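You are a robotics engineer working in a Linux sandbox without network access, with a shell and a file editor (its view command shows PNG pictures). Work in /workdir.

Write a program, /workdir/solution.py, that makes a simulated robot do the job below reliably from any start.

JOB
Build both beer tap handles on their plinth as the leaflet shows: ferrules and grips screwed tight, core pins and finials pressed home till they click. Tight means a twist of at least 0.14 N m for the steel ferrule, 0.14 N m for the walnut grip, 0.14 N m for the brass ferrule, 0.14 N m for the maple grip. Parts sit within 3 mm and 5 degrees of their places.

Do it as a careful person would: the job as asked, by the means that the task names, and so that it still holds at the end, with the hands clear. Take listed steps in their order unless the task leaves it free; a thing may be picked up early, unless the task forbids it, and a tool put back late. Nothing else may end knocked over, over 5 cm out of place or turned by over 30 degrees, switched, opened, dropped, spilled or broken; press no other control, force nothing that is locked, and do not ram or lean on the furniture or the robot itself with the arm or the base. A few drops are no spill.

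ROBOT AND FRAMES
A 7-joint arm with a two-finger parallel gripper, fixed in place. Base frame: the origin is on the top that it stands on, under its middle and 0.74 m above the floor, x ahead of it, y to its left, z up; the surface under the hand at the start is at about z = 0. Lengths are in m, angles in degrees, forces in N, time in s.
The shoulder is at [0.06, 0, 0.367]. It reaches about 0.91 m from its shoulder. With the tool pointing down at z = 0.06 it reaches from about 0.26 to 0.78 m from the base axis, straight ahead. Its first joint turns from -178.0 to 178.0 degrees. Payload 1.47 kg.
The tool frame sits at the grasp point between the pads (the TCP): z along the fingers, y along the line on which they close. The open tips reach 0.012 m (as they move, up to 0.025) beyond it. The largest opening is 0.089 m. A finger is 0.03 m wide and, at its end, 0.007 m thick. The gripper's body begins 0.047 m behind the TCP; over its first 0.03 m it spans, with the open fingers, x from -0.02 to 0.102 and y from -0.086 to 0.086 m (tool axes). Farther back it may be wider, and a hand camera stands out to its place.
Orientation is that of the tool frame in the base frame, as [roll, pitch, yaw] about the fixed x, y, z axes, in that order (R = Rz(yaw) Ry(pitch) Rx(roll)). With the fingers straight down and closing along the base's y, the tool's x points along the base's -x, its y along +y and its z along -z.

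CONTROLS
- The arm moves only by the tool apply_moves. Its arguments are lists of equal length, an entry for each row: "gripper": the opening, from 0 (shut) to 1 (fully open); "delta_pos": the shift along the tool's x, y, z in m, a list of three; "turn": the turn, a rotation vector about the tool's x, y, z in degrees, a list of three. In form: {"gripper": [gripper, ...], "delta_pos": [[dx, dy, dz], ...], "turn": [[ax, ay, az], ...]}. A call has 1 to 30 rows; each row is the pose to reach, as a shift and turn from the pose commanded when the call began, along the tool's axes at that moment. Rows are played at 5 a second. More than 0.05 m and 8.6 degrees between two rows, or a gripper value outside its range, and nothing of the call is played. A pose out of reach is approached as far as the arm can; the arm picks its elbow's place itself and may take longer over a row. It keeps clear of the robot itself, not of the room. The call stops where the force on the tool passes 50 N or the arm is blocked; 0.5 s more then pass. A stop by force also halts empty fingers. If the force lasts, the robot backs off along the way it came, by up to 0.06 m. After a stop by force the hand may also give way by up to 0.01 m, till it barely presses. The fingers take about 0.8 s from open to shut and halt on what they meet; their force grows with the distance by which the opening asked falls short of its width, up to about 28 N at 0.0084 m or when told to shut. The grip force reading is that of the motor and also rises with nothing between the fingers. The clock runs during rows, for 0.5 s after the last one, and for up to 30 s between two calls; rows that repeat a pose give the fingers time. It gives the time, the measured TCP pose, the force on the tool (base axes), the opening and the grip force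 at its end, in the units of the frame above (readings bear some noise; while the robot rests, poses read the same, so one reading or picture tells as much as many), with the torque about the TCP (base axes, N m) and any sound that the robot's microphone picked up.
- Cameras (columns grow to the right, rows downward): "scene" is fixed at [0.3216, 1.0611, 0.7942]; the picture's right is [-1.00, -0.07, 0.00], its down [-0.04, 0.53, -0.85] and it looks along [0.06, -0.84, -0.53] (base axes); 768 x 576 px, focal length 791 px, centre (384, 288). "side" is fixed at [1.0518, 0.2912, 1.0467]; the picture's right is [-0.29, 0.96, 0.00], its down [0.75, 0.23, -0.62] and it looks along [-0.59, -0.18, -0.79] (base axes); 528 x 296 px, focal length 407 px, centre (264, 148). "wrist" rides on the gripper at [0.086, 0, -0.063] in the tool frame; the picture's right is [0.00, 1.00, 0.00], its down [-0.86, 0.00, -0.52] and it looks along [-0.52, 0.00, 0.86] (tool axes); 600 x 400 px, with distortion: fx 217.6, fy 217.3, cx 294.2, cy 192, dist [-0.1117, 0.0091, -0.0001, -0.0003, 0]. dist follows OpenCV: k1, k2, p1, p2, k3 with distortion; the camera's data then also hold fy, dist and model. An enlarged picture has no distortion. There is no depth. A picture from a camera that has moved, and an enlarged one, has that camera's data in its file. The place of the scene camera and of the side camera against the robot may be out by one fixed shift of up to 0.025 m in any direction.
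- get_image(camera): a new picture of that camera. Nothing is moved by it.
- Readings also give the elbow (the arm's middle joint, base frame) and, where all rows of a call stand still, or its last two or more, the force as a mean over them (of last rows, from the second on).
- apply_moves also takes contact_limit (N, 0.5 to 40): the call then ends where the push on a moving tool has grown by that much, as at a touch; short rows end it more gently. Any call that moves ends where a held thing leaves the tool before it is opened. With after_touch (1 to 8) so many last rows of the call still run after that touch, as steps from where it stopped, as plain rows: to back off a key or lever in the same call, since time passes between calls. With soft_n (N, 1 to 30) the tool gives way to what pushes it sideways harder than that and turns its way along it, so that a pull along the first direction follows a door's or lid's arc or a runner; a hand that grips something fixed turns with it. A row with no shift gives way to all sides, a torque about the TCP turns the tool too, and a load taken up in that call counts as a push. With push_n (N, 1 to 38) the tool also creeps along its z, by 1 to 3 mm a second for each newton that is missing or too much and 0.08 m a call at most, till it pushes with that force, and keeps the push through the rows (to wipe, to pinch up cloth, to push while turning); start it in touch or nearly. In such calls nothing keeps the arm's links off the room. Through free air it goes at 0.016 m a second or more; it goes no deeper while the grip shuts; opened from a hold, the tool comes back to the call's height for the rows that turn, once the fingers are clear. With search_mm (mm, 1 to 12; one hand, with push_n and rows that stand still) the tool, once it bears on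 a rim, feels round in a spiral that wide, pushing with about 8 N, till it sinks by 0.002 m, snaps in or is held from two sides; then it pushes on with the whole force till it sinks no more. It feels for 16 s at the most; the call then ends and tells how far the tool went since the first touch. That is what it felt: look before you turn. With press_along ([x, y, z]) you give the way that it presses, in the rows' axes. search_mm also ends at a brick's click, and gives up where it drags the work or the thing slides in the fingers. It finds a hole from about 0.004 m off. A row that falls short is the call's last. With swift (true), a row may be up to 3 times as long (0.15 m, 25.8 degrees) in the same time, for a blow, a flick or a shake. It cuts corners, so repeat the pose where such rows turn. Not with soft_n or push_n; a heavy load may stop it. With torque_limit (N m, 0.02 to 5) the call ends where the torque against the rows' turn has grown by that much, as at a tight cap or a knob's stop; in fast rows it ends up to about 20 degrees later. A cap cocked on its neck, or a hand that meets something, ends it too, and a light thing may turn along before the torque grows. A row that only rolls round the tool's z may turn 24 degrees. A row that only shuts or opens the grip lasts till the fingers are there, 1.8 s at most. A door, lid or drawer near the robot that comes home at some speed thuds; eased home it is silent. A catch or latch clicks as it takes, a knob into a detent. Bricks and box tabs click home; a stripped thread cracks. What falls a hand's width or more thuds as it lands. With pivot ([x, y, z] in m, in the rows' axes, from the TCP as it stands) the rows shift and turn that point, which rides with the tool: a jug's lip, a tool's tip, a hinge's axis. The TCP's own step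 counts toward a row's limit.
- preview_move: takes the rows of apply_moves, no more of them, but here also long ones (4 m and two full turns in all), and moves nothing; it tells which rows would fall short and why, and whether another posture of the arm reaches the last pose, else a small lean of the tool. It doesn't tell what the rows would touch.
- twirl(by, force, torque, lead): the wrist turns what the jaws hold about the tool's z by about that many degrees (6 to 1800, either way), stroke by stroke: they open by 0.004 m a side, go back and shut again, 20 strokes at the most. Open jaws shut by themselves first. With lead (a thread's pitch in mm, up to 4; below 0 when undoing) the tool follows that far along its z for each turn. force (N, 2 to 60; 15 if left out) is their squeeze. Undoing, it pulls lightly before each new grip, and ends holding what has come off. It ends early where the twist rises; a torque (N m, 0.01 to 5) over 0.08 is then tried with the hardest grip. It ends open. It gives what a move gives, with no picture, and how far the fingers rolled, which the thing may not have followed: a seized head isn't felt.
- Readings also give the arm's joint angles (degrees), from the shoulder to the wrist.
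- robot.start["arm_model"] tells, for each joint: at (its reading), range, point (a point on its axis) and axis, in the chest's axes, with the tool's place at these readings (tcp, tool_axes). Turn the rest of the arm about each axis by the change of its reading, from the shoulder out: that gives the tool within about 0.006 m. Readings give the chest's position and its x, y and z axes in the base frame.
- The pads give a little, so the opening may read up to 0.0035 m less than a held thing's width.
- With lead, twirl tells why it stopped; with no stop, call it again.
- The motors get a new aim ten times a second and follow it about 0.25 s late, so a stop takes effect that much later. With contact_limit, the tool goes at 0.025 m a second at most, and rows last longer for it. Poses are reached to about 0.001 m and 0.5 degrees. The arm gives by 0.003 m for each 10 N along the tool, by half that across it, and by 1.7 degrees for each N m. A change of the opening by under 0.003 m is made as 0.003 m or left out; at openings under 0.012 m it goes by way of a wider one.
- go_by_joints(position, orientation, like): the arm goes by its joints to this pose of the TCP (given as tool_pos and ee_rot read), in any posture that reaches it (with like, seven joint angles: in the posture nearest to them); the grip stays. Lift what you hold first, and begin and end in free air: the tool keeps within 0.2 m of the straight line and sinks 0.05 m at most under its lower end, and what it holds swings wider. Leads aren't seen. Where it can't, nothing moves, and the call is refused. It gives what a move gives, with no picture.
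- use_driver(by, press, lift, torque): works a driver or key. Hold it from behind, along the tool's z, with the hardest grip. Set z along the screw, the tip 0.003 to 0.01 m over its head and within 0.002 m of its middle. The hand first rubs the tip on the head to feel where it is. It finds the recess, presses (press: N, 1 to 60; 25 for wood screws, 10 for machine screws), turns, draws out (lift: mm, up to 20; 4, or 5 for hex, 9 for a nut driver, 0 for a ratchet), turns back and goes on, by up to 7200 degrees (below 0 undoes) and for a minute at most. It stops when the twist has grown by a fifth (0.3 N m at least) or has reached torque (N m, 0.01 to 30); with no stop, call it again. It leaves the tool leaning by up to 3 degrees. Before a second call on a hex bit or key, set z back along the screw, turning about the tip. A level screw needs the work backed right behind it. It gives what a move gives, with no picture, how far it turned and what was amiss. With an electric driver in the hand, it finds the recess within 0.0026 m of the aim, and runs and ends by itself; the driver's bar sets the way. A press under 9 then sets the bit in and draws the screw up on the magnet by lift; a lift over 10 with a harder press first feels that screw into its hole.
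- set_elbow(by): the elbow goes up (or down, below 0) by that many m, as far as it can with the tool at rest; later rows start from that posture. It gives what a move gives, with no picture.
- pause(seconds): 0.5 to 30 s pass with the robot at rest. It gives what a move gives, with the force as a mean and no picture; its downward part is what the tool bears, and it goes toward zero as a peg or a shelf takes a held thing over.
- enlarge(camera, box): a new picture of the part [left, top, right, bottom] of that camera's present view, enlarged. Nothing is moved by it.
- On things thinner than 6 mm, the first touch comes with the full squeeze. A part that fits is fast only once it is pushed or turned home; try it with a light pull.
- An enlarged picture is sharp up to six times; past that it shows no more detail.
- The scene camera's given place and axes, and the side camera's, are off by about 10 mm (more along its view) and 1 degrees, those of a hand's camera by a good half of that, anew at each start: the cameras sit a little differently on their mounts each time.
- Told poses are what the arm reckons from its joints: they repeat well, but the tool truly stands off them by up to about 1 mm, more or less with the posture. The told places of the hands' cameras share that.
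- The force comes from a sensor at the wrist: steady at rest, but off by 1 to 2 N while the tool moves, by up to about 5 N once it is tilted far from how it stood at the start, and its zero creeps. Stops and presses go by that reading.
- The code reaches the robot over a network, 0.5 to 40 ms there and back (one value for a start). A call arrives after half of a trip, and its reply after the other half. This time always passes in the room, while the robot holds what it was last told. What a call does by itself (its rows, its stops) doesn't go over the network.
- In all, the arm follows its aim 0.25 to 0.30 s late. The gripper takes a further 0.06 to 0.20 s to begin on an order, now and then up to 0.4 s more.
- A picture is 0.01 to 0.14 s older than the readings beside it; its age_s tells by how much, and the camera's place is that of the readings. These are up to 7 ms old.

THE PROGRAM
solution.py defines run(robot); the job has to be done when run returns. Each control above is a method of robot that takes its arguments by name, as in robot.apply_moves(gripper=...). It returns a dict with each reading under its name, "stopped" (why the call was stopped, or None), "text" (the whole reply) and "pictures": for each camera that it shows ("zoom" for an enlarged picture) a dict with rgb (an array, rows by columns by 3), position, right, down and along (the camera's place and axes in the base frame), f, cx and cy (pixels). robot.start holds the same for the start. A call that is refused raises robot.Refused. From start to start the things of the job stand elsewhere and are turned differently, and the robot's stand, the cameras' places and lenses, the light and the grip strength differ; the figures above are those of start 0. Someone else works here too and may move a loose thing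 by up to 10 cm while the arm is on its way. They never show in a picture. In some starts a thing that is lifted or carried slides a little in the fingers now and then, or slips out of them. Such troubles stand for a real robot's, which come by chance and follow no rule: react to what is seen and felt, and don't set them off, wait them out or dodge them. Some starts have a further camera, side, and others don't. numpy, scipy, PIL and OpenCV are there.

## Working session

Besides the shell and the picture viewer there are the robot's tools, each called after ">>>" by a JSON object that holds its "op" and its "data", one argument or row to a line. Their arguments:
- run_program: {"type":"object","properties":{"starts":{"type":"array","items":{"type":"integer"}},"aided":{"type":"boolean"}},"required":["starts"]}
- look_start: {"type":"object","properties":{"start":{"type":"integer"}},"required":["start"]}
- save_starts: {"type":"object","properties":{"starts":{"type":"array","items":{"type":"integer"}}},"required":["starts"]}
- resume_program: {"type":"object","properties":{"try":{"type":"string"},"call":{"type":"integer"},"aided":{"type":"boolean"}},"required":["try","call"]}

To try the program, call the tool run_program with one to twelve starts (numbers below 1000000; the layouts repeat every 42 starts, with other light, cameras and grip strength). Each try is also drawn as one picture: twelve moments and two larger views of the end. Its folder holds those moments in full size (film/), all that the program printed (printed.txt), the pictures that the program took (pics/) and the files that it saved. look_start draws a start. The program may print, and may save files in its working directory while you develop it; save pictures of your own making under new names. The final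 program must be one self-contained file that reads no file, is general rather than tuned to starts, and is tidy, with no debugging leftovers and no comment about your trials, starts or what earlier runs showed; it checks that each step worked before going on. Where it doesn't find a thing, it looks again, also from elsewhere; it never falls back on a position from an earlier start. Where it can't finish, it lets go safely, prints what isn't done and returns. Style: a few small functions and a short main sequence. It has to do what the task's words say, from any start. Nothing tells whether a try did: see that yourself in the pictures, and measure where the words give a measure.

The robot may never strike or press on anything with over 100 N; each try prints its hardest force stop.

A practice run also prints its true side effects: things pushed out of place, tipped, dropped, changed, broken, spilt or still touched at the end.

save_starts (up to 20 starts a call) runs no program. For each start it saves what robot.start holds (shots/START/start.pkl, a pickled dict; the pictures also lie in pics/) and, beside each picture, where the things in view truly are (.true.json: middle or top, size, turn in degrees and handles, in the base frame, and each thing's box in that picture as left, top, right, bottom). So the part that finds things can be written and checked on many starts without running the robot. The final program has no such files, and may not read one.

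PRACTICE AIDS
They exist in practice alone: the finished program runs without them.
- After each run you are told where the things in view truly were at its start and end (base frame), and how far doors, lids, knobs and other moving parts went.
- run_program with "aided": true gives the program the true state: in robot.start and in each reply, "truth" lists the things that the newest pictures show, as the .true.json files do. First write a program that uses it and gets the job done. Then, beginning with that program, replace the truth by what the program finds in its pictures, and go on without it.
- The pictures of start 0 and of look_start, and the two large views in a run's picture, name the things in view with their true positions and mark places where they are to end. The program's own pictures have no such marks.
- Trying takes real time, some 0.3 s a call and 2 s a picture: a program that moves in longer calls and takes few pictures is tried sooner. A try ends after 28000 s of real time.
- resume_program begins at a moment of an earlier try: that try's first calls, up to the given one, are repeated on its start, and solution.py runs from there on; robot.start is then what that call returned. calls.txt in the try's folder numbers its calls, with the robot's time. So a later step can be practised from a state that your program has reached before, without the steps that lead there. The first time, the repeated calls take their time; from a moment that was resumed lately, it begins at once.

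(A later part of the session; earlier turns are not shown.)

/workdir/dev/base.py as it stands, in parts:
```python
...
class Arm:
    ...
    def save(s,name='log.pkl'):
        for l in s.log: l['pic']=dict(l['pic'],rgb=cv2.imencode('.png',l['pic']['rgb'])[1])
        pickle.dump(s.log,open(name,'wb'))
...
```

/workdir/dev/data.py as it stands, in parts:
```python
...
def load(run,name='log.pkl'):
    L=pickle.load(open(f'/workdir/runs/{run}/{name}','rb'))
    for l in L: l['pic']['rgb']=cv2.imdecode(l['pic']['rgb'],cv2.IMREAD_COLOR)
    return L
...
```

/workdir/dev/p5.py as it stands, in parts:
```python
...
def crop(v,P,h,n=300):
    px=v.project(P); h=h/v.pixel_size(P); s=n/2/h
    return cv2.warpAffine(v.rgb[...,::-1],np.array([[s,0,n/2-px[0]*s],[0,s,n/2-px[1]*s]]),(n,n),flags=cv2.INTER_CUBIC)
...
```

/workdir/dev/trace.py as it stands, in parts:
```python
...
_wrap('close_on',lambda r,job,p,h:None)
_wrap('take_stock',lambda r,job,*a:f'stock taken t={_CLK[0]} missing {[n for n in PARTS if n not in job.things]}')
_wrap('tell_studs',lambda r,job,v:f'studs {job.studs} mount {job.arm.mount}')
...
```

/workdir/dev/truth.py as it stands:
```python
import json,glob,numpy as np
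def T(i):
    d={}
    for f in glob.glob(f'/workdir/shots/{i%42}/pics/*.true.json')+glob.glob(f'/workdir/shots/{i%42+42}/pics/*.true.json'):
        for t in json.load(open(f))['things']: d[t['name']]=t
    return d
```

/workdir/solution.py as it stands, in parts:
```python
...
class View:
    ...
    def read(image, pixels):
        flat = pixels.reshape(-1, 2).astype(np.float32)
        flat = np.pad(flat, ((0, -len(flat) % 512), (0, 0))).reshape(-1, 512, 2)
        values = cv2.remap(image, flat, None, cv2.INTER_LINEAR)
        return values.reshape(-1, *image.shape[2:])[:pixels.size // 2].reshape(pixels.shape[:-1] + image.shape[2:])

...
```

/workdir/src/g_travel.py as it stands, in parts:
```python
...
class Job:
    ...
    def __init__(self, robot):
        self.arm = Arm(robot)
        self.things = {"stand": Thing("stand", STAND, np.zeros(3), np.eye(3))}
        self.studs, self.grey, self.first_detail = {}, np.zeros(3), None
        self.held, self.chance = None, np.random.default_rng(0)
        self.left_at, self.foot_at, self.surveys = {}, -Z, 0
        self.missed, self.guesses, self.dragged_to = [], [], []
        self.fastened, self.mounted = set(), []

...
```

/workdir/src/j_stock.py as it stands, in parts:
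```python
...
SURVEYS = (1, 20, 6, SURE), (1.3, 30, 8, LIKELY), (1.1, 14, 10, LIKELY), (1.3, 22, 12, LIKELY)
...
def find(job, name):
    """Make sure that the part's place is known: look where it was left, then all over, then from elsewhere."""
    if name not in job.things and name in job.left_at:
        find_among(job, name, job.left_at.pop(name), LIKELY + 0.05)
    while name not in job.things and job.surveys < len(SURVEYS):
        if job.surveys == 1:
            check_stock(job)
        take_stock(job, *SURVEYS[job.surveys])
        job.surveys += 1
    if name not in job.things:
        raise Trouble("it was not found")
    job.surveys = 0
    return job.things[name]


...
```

```bash
cd /workdir && sed -n '195,380p' runs/046_start116/calls.txt | awk '{printf "%s:%s:%s  ", $1,$2,substr($4,1,3)} END{print ""}' | fold -w 220; python3 - <<'EOF'
import json,glob,re,numpy as np
for f in sorted(glob.glob('runs/046_start116/pics/*_zoom.json'),key=lambda f:int(re.findall(r'(\d+)_zoom',f)[0]))[-75:]:
    j=json.load(open(f)); p=np.array(j['position']); a=np.array(j['along']); h=p-a*p[2]/a[2]
    if h[0]>0.76: print(f.split('/')[-1],p,h.round(3))
EOF
cat dev/lay.py | head -60
```

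```text
195:346.9:app  196:347.6:app  197:351.4:app  198:352.5:app  199:422.8:twi  200:423.9:app  201:425.3:app  202:428.5:go_  203:428.5:enl  204:430.6:go_  205:430.6:enl  206:432.5:go_  207:432.5:enl  208:435.8:go_  209:435.8:
pre  210:437.1:app  211:437.1:enl  212:438.8:app  213:440.9:go_  214:440.9:enl  215:442.1:go_  216:442.1:enl  217:443.8:go_  218:443.8:enl  219:447.1:go_  220:447.1:enl  221:449.1:go_  222:449.1:enl  223:450.3:app  224:4
53.0:go_  225:453.8:app  226:453.8:enl  227:456.1:go_  228:456.1:enl  229:457.7:go_  230:457.8:enl  231:459.8:go_  232:459.8:enl  233:462.0:go_  234:462.0:enl  235:464.2:go_  236:464.3:enl  237:466.7:go_  238:466.7:enl  
239:469.4:go_  240:469.5:enl  241:471.3:go_  242:471.3:enl  243:473.4:go_  244:473.5:enl  245:474.8:go_  246:474.8:enl  247:477.0:go_  248:477.0:enl  249:479.6:go_  250:479.7:enl  251:481.4:go_  252:481.5:enl  253:483.2:
go_  254:483.2:enl  255:485.6:go_  256:485.6:enl  257:495.5:go_  258:495.6:enl  259:497.7:go_  260:497.8:enl  261:498.9:go_  262:500.4:app  263:500.5:enl  264:503.7:app  265:506.5:app  266:507.9:app  267:510.1:go_  268:5
10.1:enl  269:512.5:go_  270:512.5:enl  271:514.0:go_  272:514.1:enl  273:516.1:go_  274:516.2:enl  275:517.6:go_  276:517.6:enl  277:518.8:go_  278:518.8:enl  279:521.4:app  280:523.9:app  281:525.2:app  282:526.7:go_  
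283:526.7:enl  284:529.1:go_  285:529.1:enl  286:530.7:go_  287:530.7:enl  288:533.5:go_  289:533.5:enl  290:534.9:go_  291:534.9:enl  292:536.7:go_  293:536.7:enl  294:539.6:app  295:542.1:app  296:543.5:app  297:544.8:
go_  298:544.9:enl  299:547.2:go_  300:547.3:enl  301:548.8:go_  302:548.9:enl  303:551.0:go_  304:551.1:enl  305:553.2:go_  306:553.2:enl  307:554.2:go_  308:554.2:enl  309:557.4:app  310:559.9:app  311:561.3:app  312:5
62.6:go_  313:562.7:enl  314:565.0:go_  315:565.1:enl  316:566.6:go_  317:566.6:enl  318:568.8:go_  319:568.9:enl  320:570.9:go_  321:571.0:enl  322:572.0:go_  323:572.0:enl  324:575.1:app  325:577.6:app  326:579.0:app  
327:580.5:go_  328:580.5:enl  329:583.0:go_  330:583.0:enl  331:584.6:go_  332:584.6:enl  333:586.7:go_  334:586.7:enl  335:588.0:go_  336:588.1:enl  337:589.0:go_  338:589.1:enl  339:591.8:app  340:595.0:app  341:596.4:
app  342:597.8:go_  343:597.8:enl  344:600.2:go_  345:600.2:enl  346:601.8:go_  347:601.8:enl  348:603.9:go_  349:603.9:enl  350:606.0:go_  351:606.1:enl  352:607.1:go_  353:607.1:enl  354:610.5:app  355:612.9:app  356:6
14.3:app  357:615.8:go_  358:615.9:enl  359:618.3:go_  360:618.3:enl  361:619.9:go_  362:619.9:enl  363:621.9:go_  364:622.0:enl  365:624.0:go_  366:624.1:enl  367:625.2:go_  368:626.8:app  369:626.8:enl  370:629.4:app  
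371:632.2:app  372:633.5:app  373:634.9:go_  374:635.0:enl  375:637.3:go_  376:637.4:enl  377:638.9:go_  378:639.0:enl  379:640.7:app  
243_zoom.json [ 0.8346 -0.2487  0.1705] [ 0.834 -0.248  0.   ]
295_zoom.json [ 0.819  -0.0417  0.3805] [ 0.782 -0.04   0.   ]
298_zoom.json [ 0.8034 -0.1567  0.3795] [ 0.784 -0.155  0.   ]
311_zoom.json [ 0.8191 -0.0386  0.3799] [ 0.788 -0.036  0.   ]
313_zoom.json [ 0.803  -0.1595  0.3805] [ 0.789 -0.155  0.   ]
327_zoom.json [ 0.8193 -0.0385  0.38  ] [ 0.786 -0.038  0.   ]
329_zoom.json [ 0.8031 -0.1575  0.3804] [ 0.789 -0.155  0.   ]
343_zoom.json [ 0.8187 -0.0393  0.3801] [ 0.787 -0.038  0.   ]
345_zoom.json [ 0.8027 -0.16    0.3804] [ 0.787 -0.157  0.   ]
358_zoom.json [ 0.8191 -0.0402  0.38  ] [ 0.788 -0.038  0.   ]
360_zoom.json [ 0.8025 -0.1599  0.3801] [ 0.788 -0.156  0.   ]
374_zoom.json [ 0.8191 -0.0388  0.3803] [ 0.787 -0.039  0.   ]
376_zoom.json [ 0.8032 -0.1595  0.3804] [ 0.788 -0.157  0.   ]
389_zoom.json [ 0.8191 -0.0399  0.3807] [ 0.788 -0.038  0.   ]
391_zoom.json [ 0.8032 -0.161   0.3804] [ 0.786 -0.157  0.   ]
405_zoom.json [ 0.8188 -0.0402  0.3819] [ 0.788 -0.038  0.   ]
408_zoom.json [ 0.8032 -0.1571  0.3798] [ 0.79  -0.154  0.   ]
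from lib import *
from truth import T
def layout(i,spin=0):
    t=T(i); A,B=(np.array(t[k]['centre'])*[1,1,0] for k in ('steel core pin','brass core pin')); d=unit(B-A); n=np.cross(Z,d)
    if n@((A+B)/2-SHOULDER)<0: d,n=-d,-n
    c=(A+B)/2-.098*n; R=np.column_stack([d,n,Z])
    th={'stand':(np.zeros(3),np.eye(3)),'plinth':(c,R),'steel rack':(A-.098*n,R),'brass rack':(B-.098*n,R),'leaflet':(c+.18*n+.005*Z,R@turn(X,-30)),'leaflet foot':(c+.18*n,R)}
    for k in PARTS:
        u=t.get(tn(k))
        if u: th[k]=(np.array(u['centre']),turn(Z,u['yaw']+spin)@turn(Y,u['tilt']))
    job=FakeJob(th); job.chance=np.random.default_rng(0); job.missed=[]; job.mounted=[]
    job.studs={'steel':c+.052*unit(A-B),'brass':c-.052*unit(A-B)}
    return job
class FakeArm:
    def __init__(s,q,w=OPEN): s.joints=np.array(q,float); s.pose=tool_pose(s.joints); s.place,s.rotation=s.pose; s.opening=s.width=w
```

View /workdir/runs/046_start116/film.png

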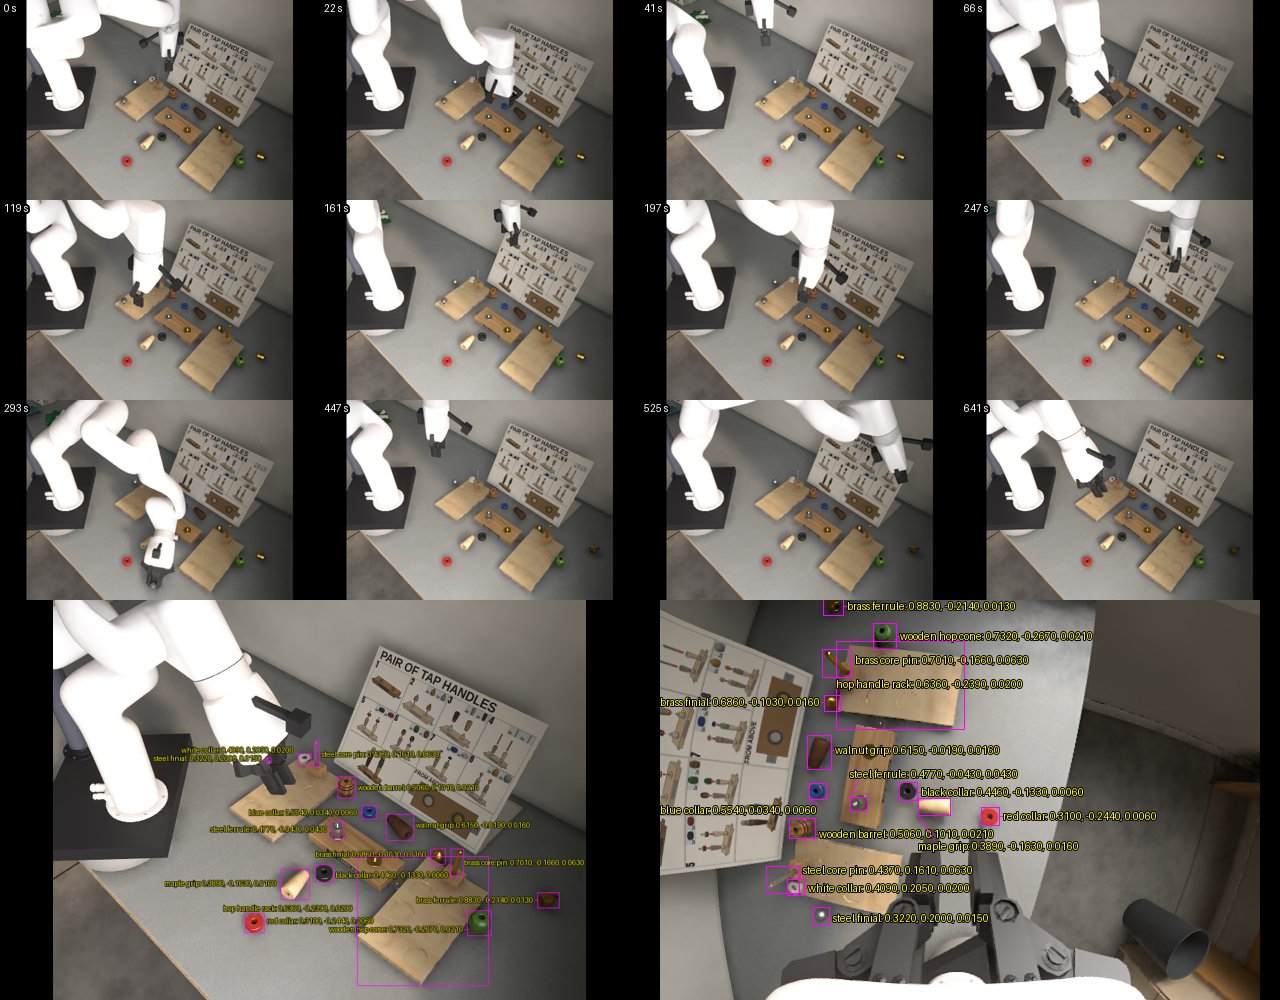

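View /workdir/runs/046_start117/film.png

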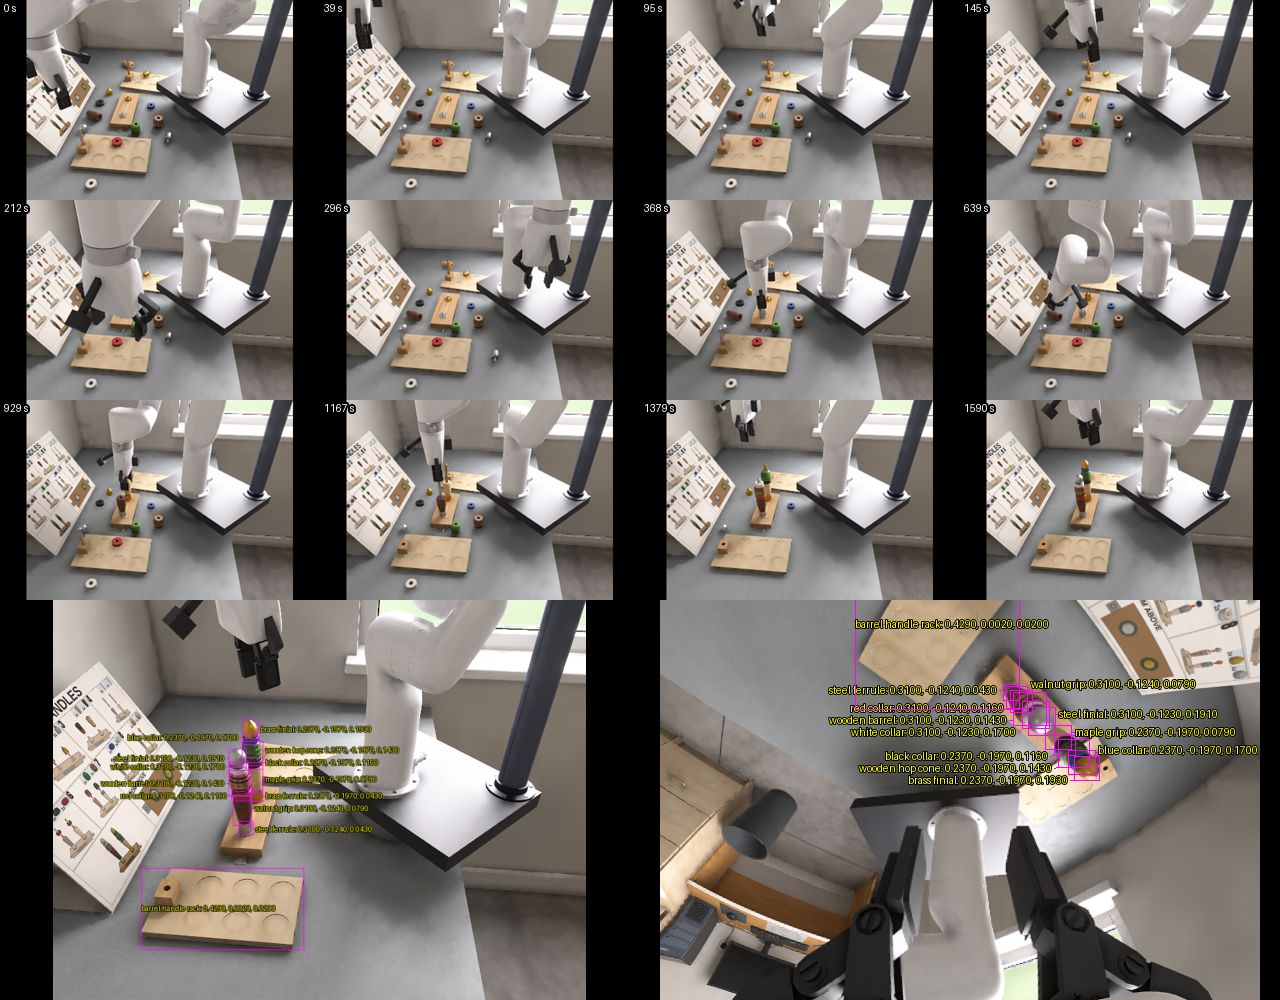

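```bash
cd /workdir && python3 - <<'EOF'
import glob,collections
C=collections.Counter()
for f in glob.glob('runs/0[34]*_start*/events.txt'):
    n=0
    for l in open(f):
        if 'stock taken' in l: n+=1
        if ' DONE ' in l: C[n]+=1; n=0
print(sorted(C.items()))
def sub(p,a,b):
    s=open(p).read(); assert s.count(a)==1,(p,a); open(p,'w').write(s.replace(a,b))
sub('src/j_stock.py',"""    while name not in job.things and job.surveys < len(SURVEYS):
""","""    while name not in job.things and job.surveys < len(SURVEYS) and job.searches[name] < 2 * len(SURVEYS):
        job.searches[name] += 1
""")
sub('src/g_travel.py',"""        self.left_at, self.foot_at, self.surveys = {}, -Z, 0
""","""        self.left_at, self.foot_at = {}, -Z
        self.surveys, self.searches = 0, collections.Counter()
""")
EOF
cat src/[a-z]_*.py > solution.py && python3 -c "import solution" && diff final_v1.py solution.py; cp solution.py final_v2.py
```

```text
[(0, 594), (1, 71), (2, 10), (3, 4), (10, 1)]
708c708,709
<         self.left_at, self.foot_at, self.surveys = {}, -Z, 0
---
>         self.left_at, self.foot_at = {}, -Z
>         self.surveys, self.searches = 0, collections.Counter()
1218c1219,1220
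<     while name not in job.things and job.surveys < len(SURVEYS):
---
>     while name not in job.things and job.surveys < len(SURVEYS) and job.searches[name] < 2 * len(SURVEYS):
>         job.searches[name] += 1
```

>>> {"op": "run_program", "data": {
  "starts": [121,122,123,125,126,127]
}}

```text
start 121: the program ran to its end; ended at 1583 s after 799 calls; force stops 0; side effects: none; picture: runs/047_start121/film.png
truly, at the start (base frame, m): red collar middle [0.446, 0.154, 0.019], turned -151.0 degrees; white collar middle [0.724, -0.039, 0.006], turned -36.0 degrees; wooden barrel middle [0.311, 0.023, 0.021], turned -128.0 degrees; black collar middle [0.054, -0.27, 0.006], turned 40.0 degrees; blue collar middle [0.413, -0.197, 0.006], turned -167.0 degrees; wooden hop cone middle [0.253, -0.062, 0.021], turned -49.0 degrees; steel ferrule middle [0.631, 0.192, 0.013], turned 117.0 degrees; walnut grip middle [0.428, 0.239, 0.016], turned 84.0 degrees; steel core pin middle [0.605, 0.039, 0.063], turned 45.0 degrees; steel finial middle [0.419, -0.121, 0.015], turned -35.0 degrees; brass ferrule middle [0.46, -0.09, 0.013], turned -39.0 degrees; maple grip middle [0.255, -0.32, 0.029], turned 161.0 degrees; brass core pin middle [0.287, -0.272, 0.063], turned 47.0 degrees; brass finial middle [0.335, -0.225, 0.03], turned -68.0 degrees; hop handle rack middle [0.215, -0.206, 0.02], turned -133.0 degrees; tap handle leaflet middle [0.57, -0.245, 0.133], turned -135.0 degrees
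truly, at the end (base frame, m): red collar middle [0.417, -0.017, 0.116], turned -174.0 degrees; white collar middle [0.416, -0.017, 0.17], turned -99.0 degrees; wooden barrel middle [0.416, -0.017, 0.143], turned -142.0 degrees; black collar middle [0.343, -0.092, 0.116], turned 116.0 degrees; blue collar middle [0.342, -0.092, 0.17], turned 161.0 degrees; wooden hop cone middle [0.343, -0.091, 0.143], turned 27.0 degrees; steel ferrule middle [0.416, -0.018, 0.043], turned -31.0 degrees; walnut grip middle [0.416, -0.018, 0.079], turned 121.0 degrees; steel core pin middle [0.416, -0.017, 0.141], turned 42.0 degrees; steel finial middle [0.416, -0.017, 0.191], turned -16.0 degrees; brass ferrule middle [0.343, -0.091, 0.043], turned 134.0 degrees; maple grip middle [0.343, -0.091, 0.079], turned 98.0 degrees; brass finial middle [0.342, -0.092, 0.193], turned -55.0 degrees; barrel handle rack middle [0.535, 0.108, 0.02], turned -135.0 degrees
Both tap handles are built.

start 122: the program ran to its end; ended at 1541 s after 715 calls; force stops 0; side effects: none; picture: runs/047_start122/film.png
truly, at the start (base frame, m): red collar middle [0.504, 0.294, 0.006], turned -95.0 degrees; white collar middle [0.484, -0.07, 0.006], turned -51.0 degrees; wooden barrel middle [0.323, 0.156, 0.021], turned -94.0 degrees; black collar middle [0.292, -0.154, 0.009], turned 80.0 degrees; blue collar middle [0.345, 0.001, 0.006], turned 54.0 degrees; wooden hop cone middle [0.276, 0.073, 0.021], turned -10.0 degrees; steel ferrule middle [0.529, -0.019, 0.013], turned -68.0 degrees; walnut grip middle [0.385, -0.134, 0.015], turned -79.0 degrees; steel core pin middle [0.605, 0.039, 0.063], turned 45.0 degrees; steel finial middle [0.45, 0.264, 0.015],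 turned -71.0 degrees; brass ferrule middle [0.227, -0.302, 0.027], turned -108.0 degrees; maple grip middle [0.18, -0.34, 0.016], turned -67.0 degrees; brass core pin middle [0.277, -0.281, 0.063], turned 43.0 degrees; brass finial middle [0.382, -0.201, 0.016], turned -172.0 degrees; tap handle leaflet middle [0.534, -0.278, 0.133], turned -138.0 degrees; barrel handle rack middle [0.535, 0.108, 0.02], turned -135.0 degrees
truly, at the end (base frame, m): red collar middle [0.416, -0.018, 0.116], turned -132.0 degrees; white collar middle [0.416, -0.018, 0.17], turned -19.0 degrees; wooden barrel middle [0.416, -0.018, 0.143], turned -115.0 degrees; black collar middle [0.343, -0.091, 0.116], turned -147.0 degrees; blue collar middle [0.343, -0.091, 0.17], turned -88.0 degrees; wooden hop cone middle [0.343, -0.091, 0.143], turned -43.0 degrees; steel ferrule middle [0.416, -0.018, 0.043], turned 58.0 degrees; walnut grip middle [0.416, -0.018, 0.079], turned 104.0 degrees; steel core pin middle [0.416, -0.018, 0.141], turned 65.0 degrees; steel finial middle [0.416, -0.017, 0.191], turned -109.0 degrees; brass ferrule middle [0.343, -0.091, 0.043], turned 72.0 degrees; maple grip middle [0.343, -0.091, 0.079], turned 51.0 degrees; brass finial middle [0.342, -0.091, 0.193], turned 177.0 degrees; barrel handle rack middle [0.535, 0.108, 0.02], turned -135.0 degrees
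Both tap handles are built.

start 123: the program ran to its end; ended at 1410 s after 725 calls; force stops 0; side effects: none; picture: runs/047_start123/film.png
truly, at the start (base frame, m): red collar middle [0.438, -0.084, 0.006], turned -67.0 degrees; white collar middle [0.419, -0.265, 0.015], turned -79.0 degrees; wooden barrel middle [0.283, -0.199, 0.035], turned 160.0 degrees; black collar middle [0.368, -0.359, 0.006], turned -36.0 degrees; blue collar middle [0.174, -0.382, 0.006], turned 145.0 degrees; wooden hop cone middle [0.233, -0.603, 0.033], turned -81.0 degrees; steel ferrule middle [0.214, -0.096, 0.013], turned 0.0 degrees; walnut grip middle [0.193, -0.181, 0.029], turned -158.0 degrees; steel core pin middle [0.385, -0.198, 0.063], turned 94.0 degrees; steel finial middle [0.124, -0.262, 0.015], turned 117.0 degrees; brass ferrule middle [0.437, -0.337, 0.013], turned 127.0 degrees; maple grip middle [0.325, -0.555, 0.016], turned 75.0 degrees; brass core pin middle [0.289, -0.643, 0.063], turned 89.0 degrees; brass finial middle [0.425, -0.52, 0.016], turned -130.0 degrees; barrel handle rack middle [0.288, -0.205, 0.02], turned -86.0 degrees; tap handle leaflet middle [0.576, -0.42, 0.133], turned -90.0 degrees
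truly, at the end (base frame, m): red collar middle [0.307, -0.367, 0.116], turned -109.0 degrees; white collar middle [0.307, -0.368, 0.17], turned -88.0 degrees; wooden barrel middle [0.307, -0.368, 0.143], turned 140.0 degrees; black collar middle [0.307, -0.472, 0.116], turned -100.0 degrees; blue collar middle [0.307, -0.472, 0.17], turned 155.0 degrees; wooden hop cone middle [0.307, -0.471, 0.143], turned -71.0 degrees; steel ferrule middle [0.307, -0.368, 0.043], turned 38.0 degrees; walnut grip middle [0.307, -0.368, 0.079], turned 58.0 degrees; steel core pin middle [0.307, -0.368, 0.141], turned 72.0 degrees; steel finial middle [0.307, -0.367, 0.191], turned 135.0 degrees; brass ferrule middle [0.307, -0.472, 0.043], turned 177.0 degrees; maple grip middle [0.307, -0.472, 0.079], turned 87.0 degrees; brass core pin middle [0.307, -0.472, 0.141], turned 100.0 degrees; brass finial middle [0.306, -0.471, 0.193], turned -136.0 degrees; hop handle rack middle [0.191, -0.642, 0.02], turned -91.0 degrees; barrel handle rack middle [0.288, -0.205, 0.02], turned -86.0 degrees
Both tap handles are built.

start 125: the program ran to its end; ended at 1475 s after 702 calls; force stops 0; side effects: none; picture: runs/047_start125/film.png
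truly, at the start (base frame, m): red collar middle [0.167, 0.541, 0.013], turned -163.0 degrees; white collar middle [0.445, 0.456, 0.006], turned -117.0 degrees; wooden barrel middle [0.432, 0.594, 0.021], turned -19.0 degrees; black collar middle [0.193, 0.254, 0.006], turned 6.0 degrees; blue collar middle [0.402, 0.348, 0.006], turned 45.0 degrees; wooden hop cone middle [0.341, -0.069, 0.021], turned 85.0 degrees; steel ferrule middle [0.126, 0.432, 0.013], turned -96.0 degrees; walnut grip middle [0.311, 0.492, 0.03], turned 29.0 degrees; steel core pin middle [0.4, 0.505, 0.063], turned 90.0 degrees; steel finial middle [0.227, 0.6, 0.015], turned -175.0 degrees; brass ferrule middle [0.232, 0.19, 0.013], turned -23.0 degrees; maple grip middle [0.293, -0.082, 0.016], turned -10.0 degrees; brass core pin middle [0.389, 0.052, 0.063], turned 95.0 degrees; brass finial middle [0.334, 0.155, 0.016], turned 71.0 degrees; barrel handle rack middle [0.302, 0.505, 0.02], turned -90.0 degrees
truly, at the end (base frame, m): red collar middle [0.307, 0.332, 0.116], turned -87.0 degrees; white collar middle [0.306, 0.332, 0.17], turned 116.0 degrees; wooden barrel middle [0.306, 0.332, 0.143], turned -26.0 degrees; black collar middle [0.307, 0.228, 0.116], turned -3.0 degrees; blue collar middle [0.306, 0.228, 0.17], turned 56.0 degrees; wooden hop cone middle [0.306, 0.228, 0.143], turned -160.0 degrees; steel ferrule middle [0.307, 0.332, 0.043], turned -61.0 degrees; walnut grip middle [0.307, 0.332, 0.079], turned 174.0 degrees; steel core pin middle [0.307, 0.332, 0.141], turned 85.0 degrees; steel finial middle [0.306, 0.332, 0.191], turned 158.0 degrees; brass ferrule middle [0.307, 0.228, 0.043], turned 140.0 degrees; maple grip middle [0.307, 0.228, 0.079],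 turned 140.0 degrees; brass finial middle [0.305, 0.227, 0.193], turned 178.0 degrees; tap handle leaflet middle [0.576, 0.28, 0.133], turned -90.0 degrees; hop handle rack middle [0.291, 0.044, 0.02], turned -85.0 degrees
Both tap handles are built.

start 126: the program ran to its end; ended at 1646 s after 835 calls; force stops 0; side effects: none; picture: runs/047_start126/film.png
truly, at the start (base frame, m): red collar middle [0.396, 0.242, 0.006], turned 134.0 degrees; white collar middle [0.504, 0.098, 0.019], turned -33.0 degrees; wooden barrel middle [0.348, -0.181, 0.021], turned -93.0 degrees; black collar middle [0.205, -0.311, 0.02], turned -133.0 degrees; blue collar middle [0.252, -0.19, 0.02], turned -158.0 degrees; wooden hop cone middle [0.279, -0.059, 0.021], turned -153.0 degrees; steel ferrule middle [0.392, 0.052, 0.013], turned -90.0 degrees; walnut grip middle [0.257, 0.018, 0.016], turned 155.0 degrees; steel core pin middle [0.568, -0.017, 0.063], turned 40.0 degrees; steel finial middle [0.659, 0.071, 0.015], turned 7.0 degrees; brass ferrule middle [0.293, -0.244, 0.027], turned -12.0 degrees; maple grip middle [0.175, -0.243, 0.029], turned -133.0 degrees; brass core pin middle [0.245, -0.273, 0.063], turned 43.0 degrees; brass finial middle [0.098, -0.298, 0.016], turned -176.0 degrees; barrel handle rack middle [0.504, 0.057, 0.02], turned -140.0 degrees; tap handle leaflet middle [0.473, -0.319, 0.133], turned -133.0 degrees
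truly, at the end (base frame, m): red collar middle [0.381, -0.054, 0.116], turned 83.0 degrees; white collar middle [0.381, -0.054, 0.17], turned -54.0 degrees; wooden barrel middle [0.381, -0.054, 0.143], turned -54.0 degrees; black collar middle [0.308, -0.127, 0.116], turned -42.0 degrees; blue collar middle [0.308, -0.126, 0.17], turned -85.0 degrees; wooden hop cone middle [0.308, -0.127, 0.143], turned 78.0 degrees; steel ferrule middle [0.381, -0.053, 0.043], turned 99.0 degrees; walnut grip middle [0.381, -0.053, 0.079], turned 76.0 degrees; steel core pin middle [0.381, -0.054, 0.141], turned 27.0 degrees; steel finial middle [0.38, -0.055, 0.191], turned 107.0 degrees; brass ferrule middle [0.308, -0.127, 0.043], turned 121.0 degrees; maple grip middle [0.308, -0.127, 0.079], turned 78.0 degrees; brass core pin middle [0.307, -0.127, 0.141], turned 92.0 degrees; brass finial middle [0.307, -0.127, 0.193], turned -130.0 degrees; hop handle rack middle [0.179, -0.201, 0.02], turned -138.0 degrees; tap handle leaflet middle [0.473, -0.319, 0.133], turned -133.0 degrees
Both tap handles are built.

start 127: the program ran to its end; ended at 1733 s after 858 calls; force stops 0; side effects: none; picture: runs/047_start127/film.png
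truly, at the start (base frame, m): red collar middle [0.365, 0.279, 0.006], turned -2.0 degrees; white collar middle [0.187, 0.167, 0.006], turned -123.0 degrees; wooden barrel middle [0.411, 0.105, 0.021], turned -81.0 degrees; black collar middle [0.322, -0.204, 0.015], turned -33.0 degrees; blue collar middle [0.388, -0.224, 0.006], turned 39.0 degrees; wooden hop cone middle [0.306, 0.069, 0.021], turned -122.0 degrees; steel ferrule middle [0.478, 0.241, 0.016], turned 134.0 degrees; walnut grip middle [0.491, 0.023, 0.015], turned 43.0 degrees; steel core pin middle [0.605, 0.039, 0.063], turned 45.0 degrees; steel finial middle [0.583, 0.22, 0.015], turned -119.0 degrees; brass ferrule middle [0.166, -0.312, 0.013], turned 80.0 degrees; maple grip middle [0.259, -0.09, 0.015], turned 156.0 degrees; brass core pin middle [0.286, -0.279, 0.063], turned 45.0 degrees; brass finial middle [0.315, -0.043, 0.016], turned -149.0 degrees; tap handle leaflet middle [0.51, -0.302, 0.133], turned -135.0 degrees; hop handle rack middle [0.217, -0.21, 0.02], turned -135.0 degrees
truly, at the end (base frame, m): red collar middle [0.416, -0.018, 0.116], turned -46.0 degrees; white collar middle [0.416, -0.018, 0.17], turned -149.0 degrees; wooden barrel middle [0.416, -0.018, 0.143], turned -119.0 degrees; black collar middle [0.343, -0.091, 0.116], turned 28.0 degrees; blue collar middle [0.342, -0.091, 0.17], turned -2.0 degrees; wooden hop cone middle [0.343, -0.091, 0.143], turned -152.0 degrees; steel ferrule middle [0.416, -0.018, 0.043], turned 159.0 degrees; walnut grip middle [0.416, -0.018, 0.079], turned 59.0 degrees; steel core pin middle [0.416, -0.017, 0.141], turned 64.0 degrees; steel finial middle [0.416, -0.017, 0.191], turned -144.0 degrees; brass ferrule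 middle [0.343, -0.091, 0.043], turned -92.0 degrees; maple grip middle [0.343, -0.091, 0.079], turned 114.0 degrees; brass core pin middle [0.342, -0.091, 0.141], turned 82.0 degrees; brass finial middle [0.341, -0.09, 0.193], turned -122.0 degrees; barrel handle rack middle [0.535, 0.108, 0.02], turned -135.0 degrees
Both tap handles are built.
```

```bash
cd /workdir && cmp solution.py runs/047_start127/solution.py && echo same && grep -c "truth\|pickle\|open(" solution.py; python3 - <<'EOF'
from PIL import Image
runs=['046_start117','046_start118','046_start119','046_start120']+['047_start%d'%s for s in (121,122,123,125,126,127)]
import glob
out=Image.new('RGB',(5*400,2*300))
for i,r in enumerate(runs):
    im=Image.open(sorted(glob.glob(f'runs/{r}/film/*.png'))[-1]).convert('RGB'); w,h=im.size
    out.paste(im.crop((w*.17,h*.17,w*.83,h*.83)).resize((400,300),Image.LANCZOS),(i%5*400,i//5*300))
out.save('v/last_ten.png')
EOF
```

```text
same
0
```

View /workdir/v/last_ten.png

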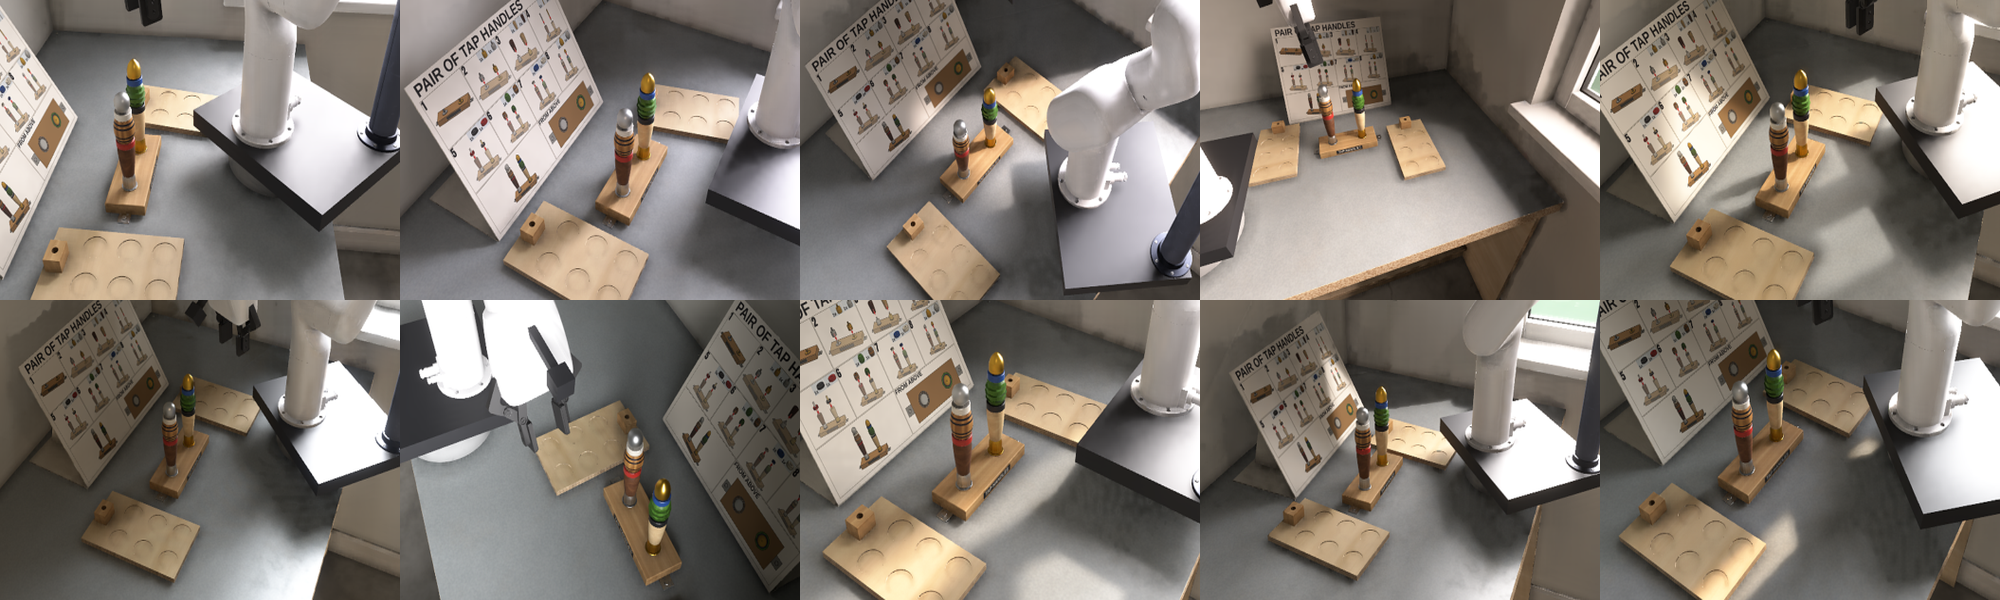

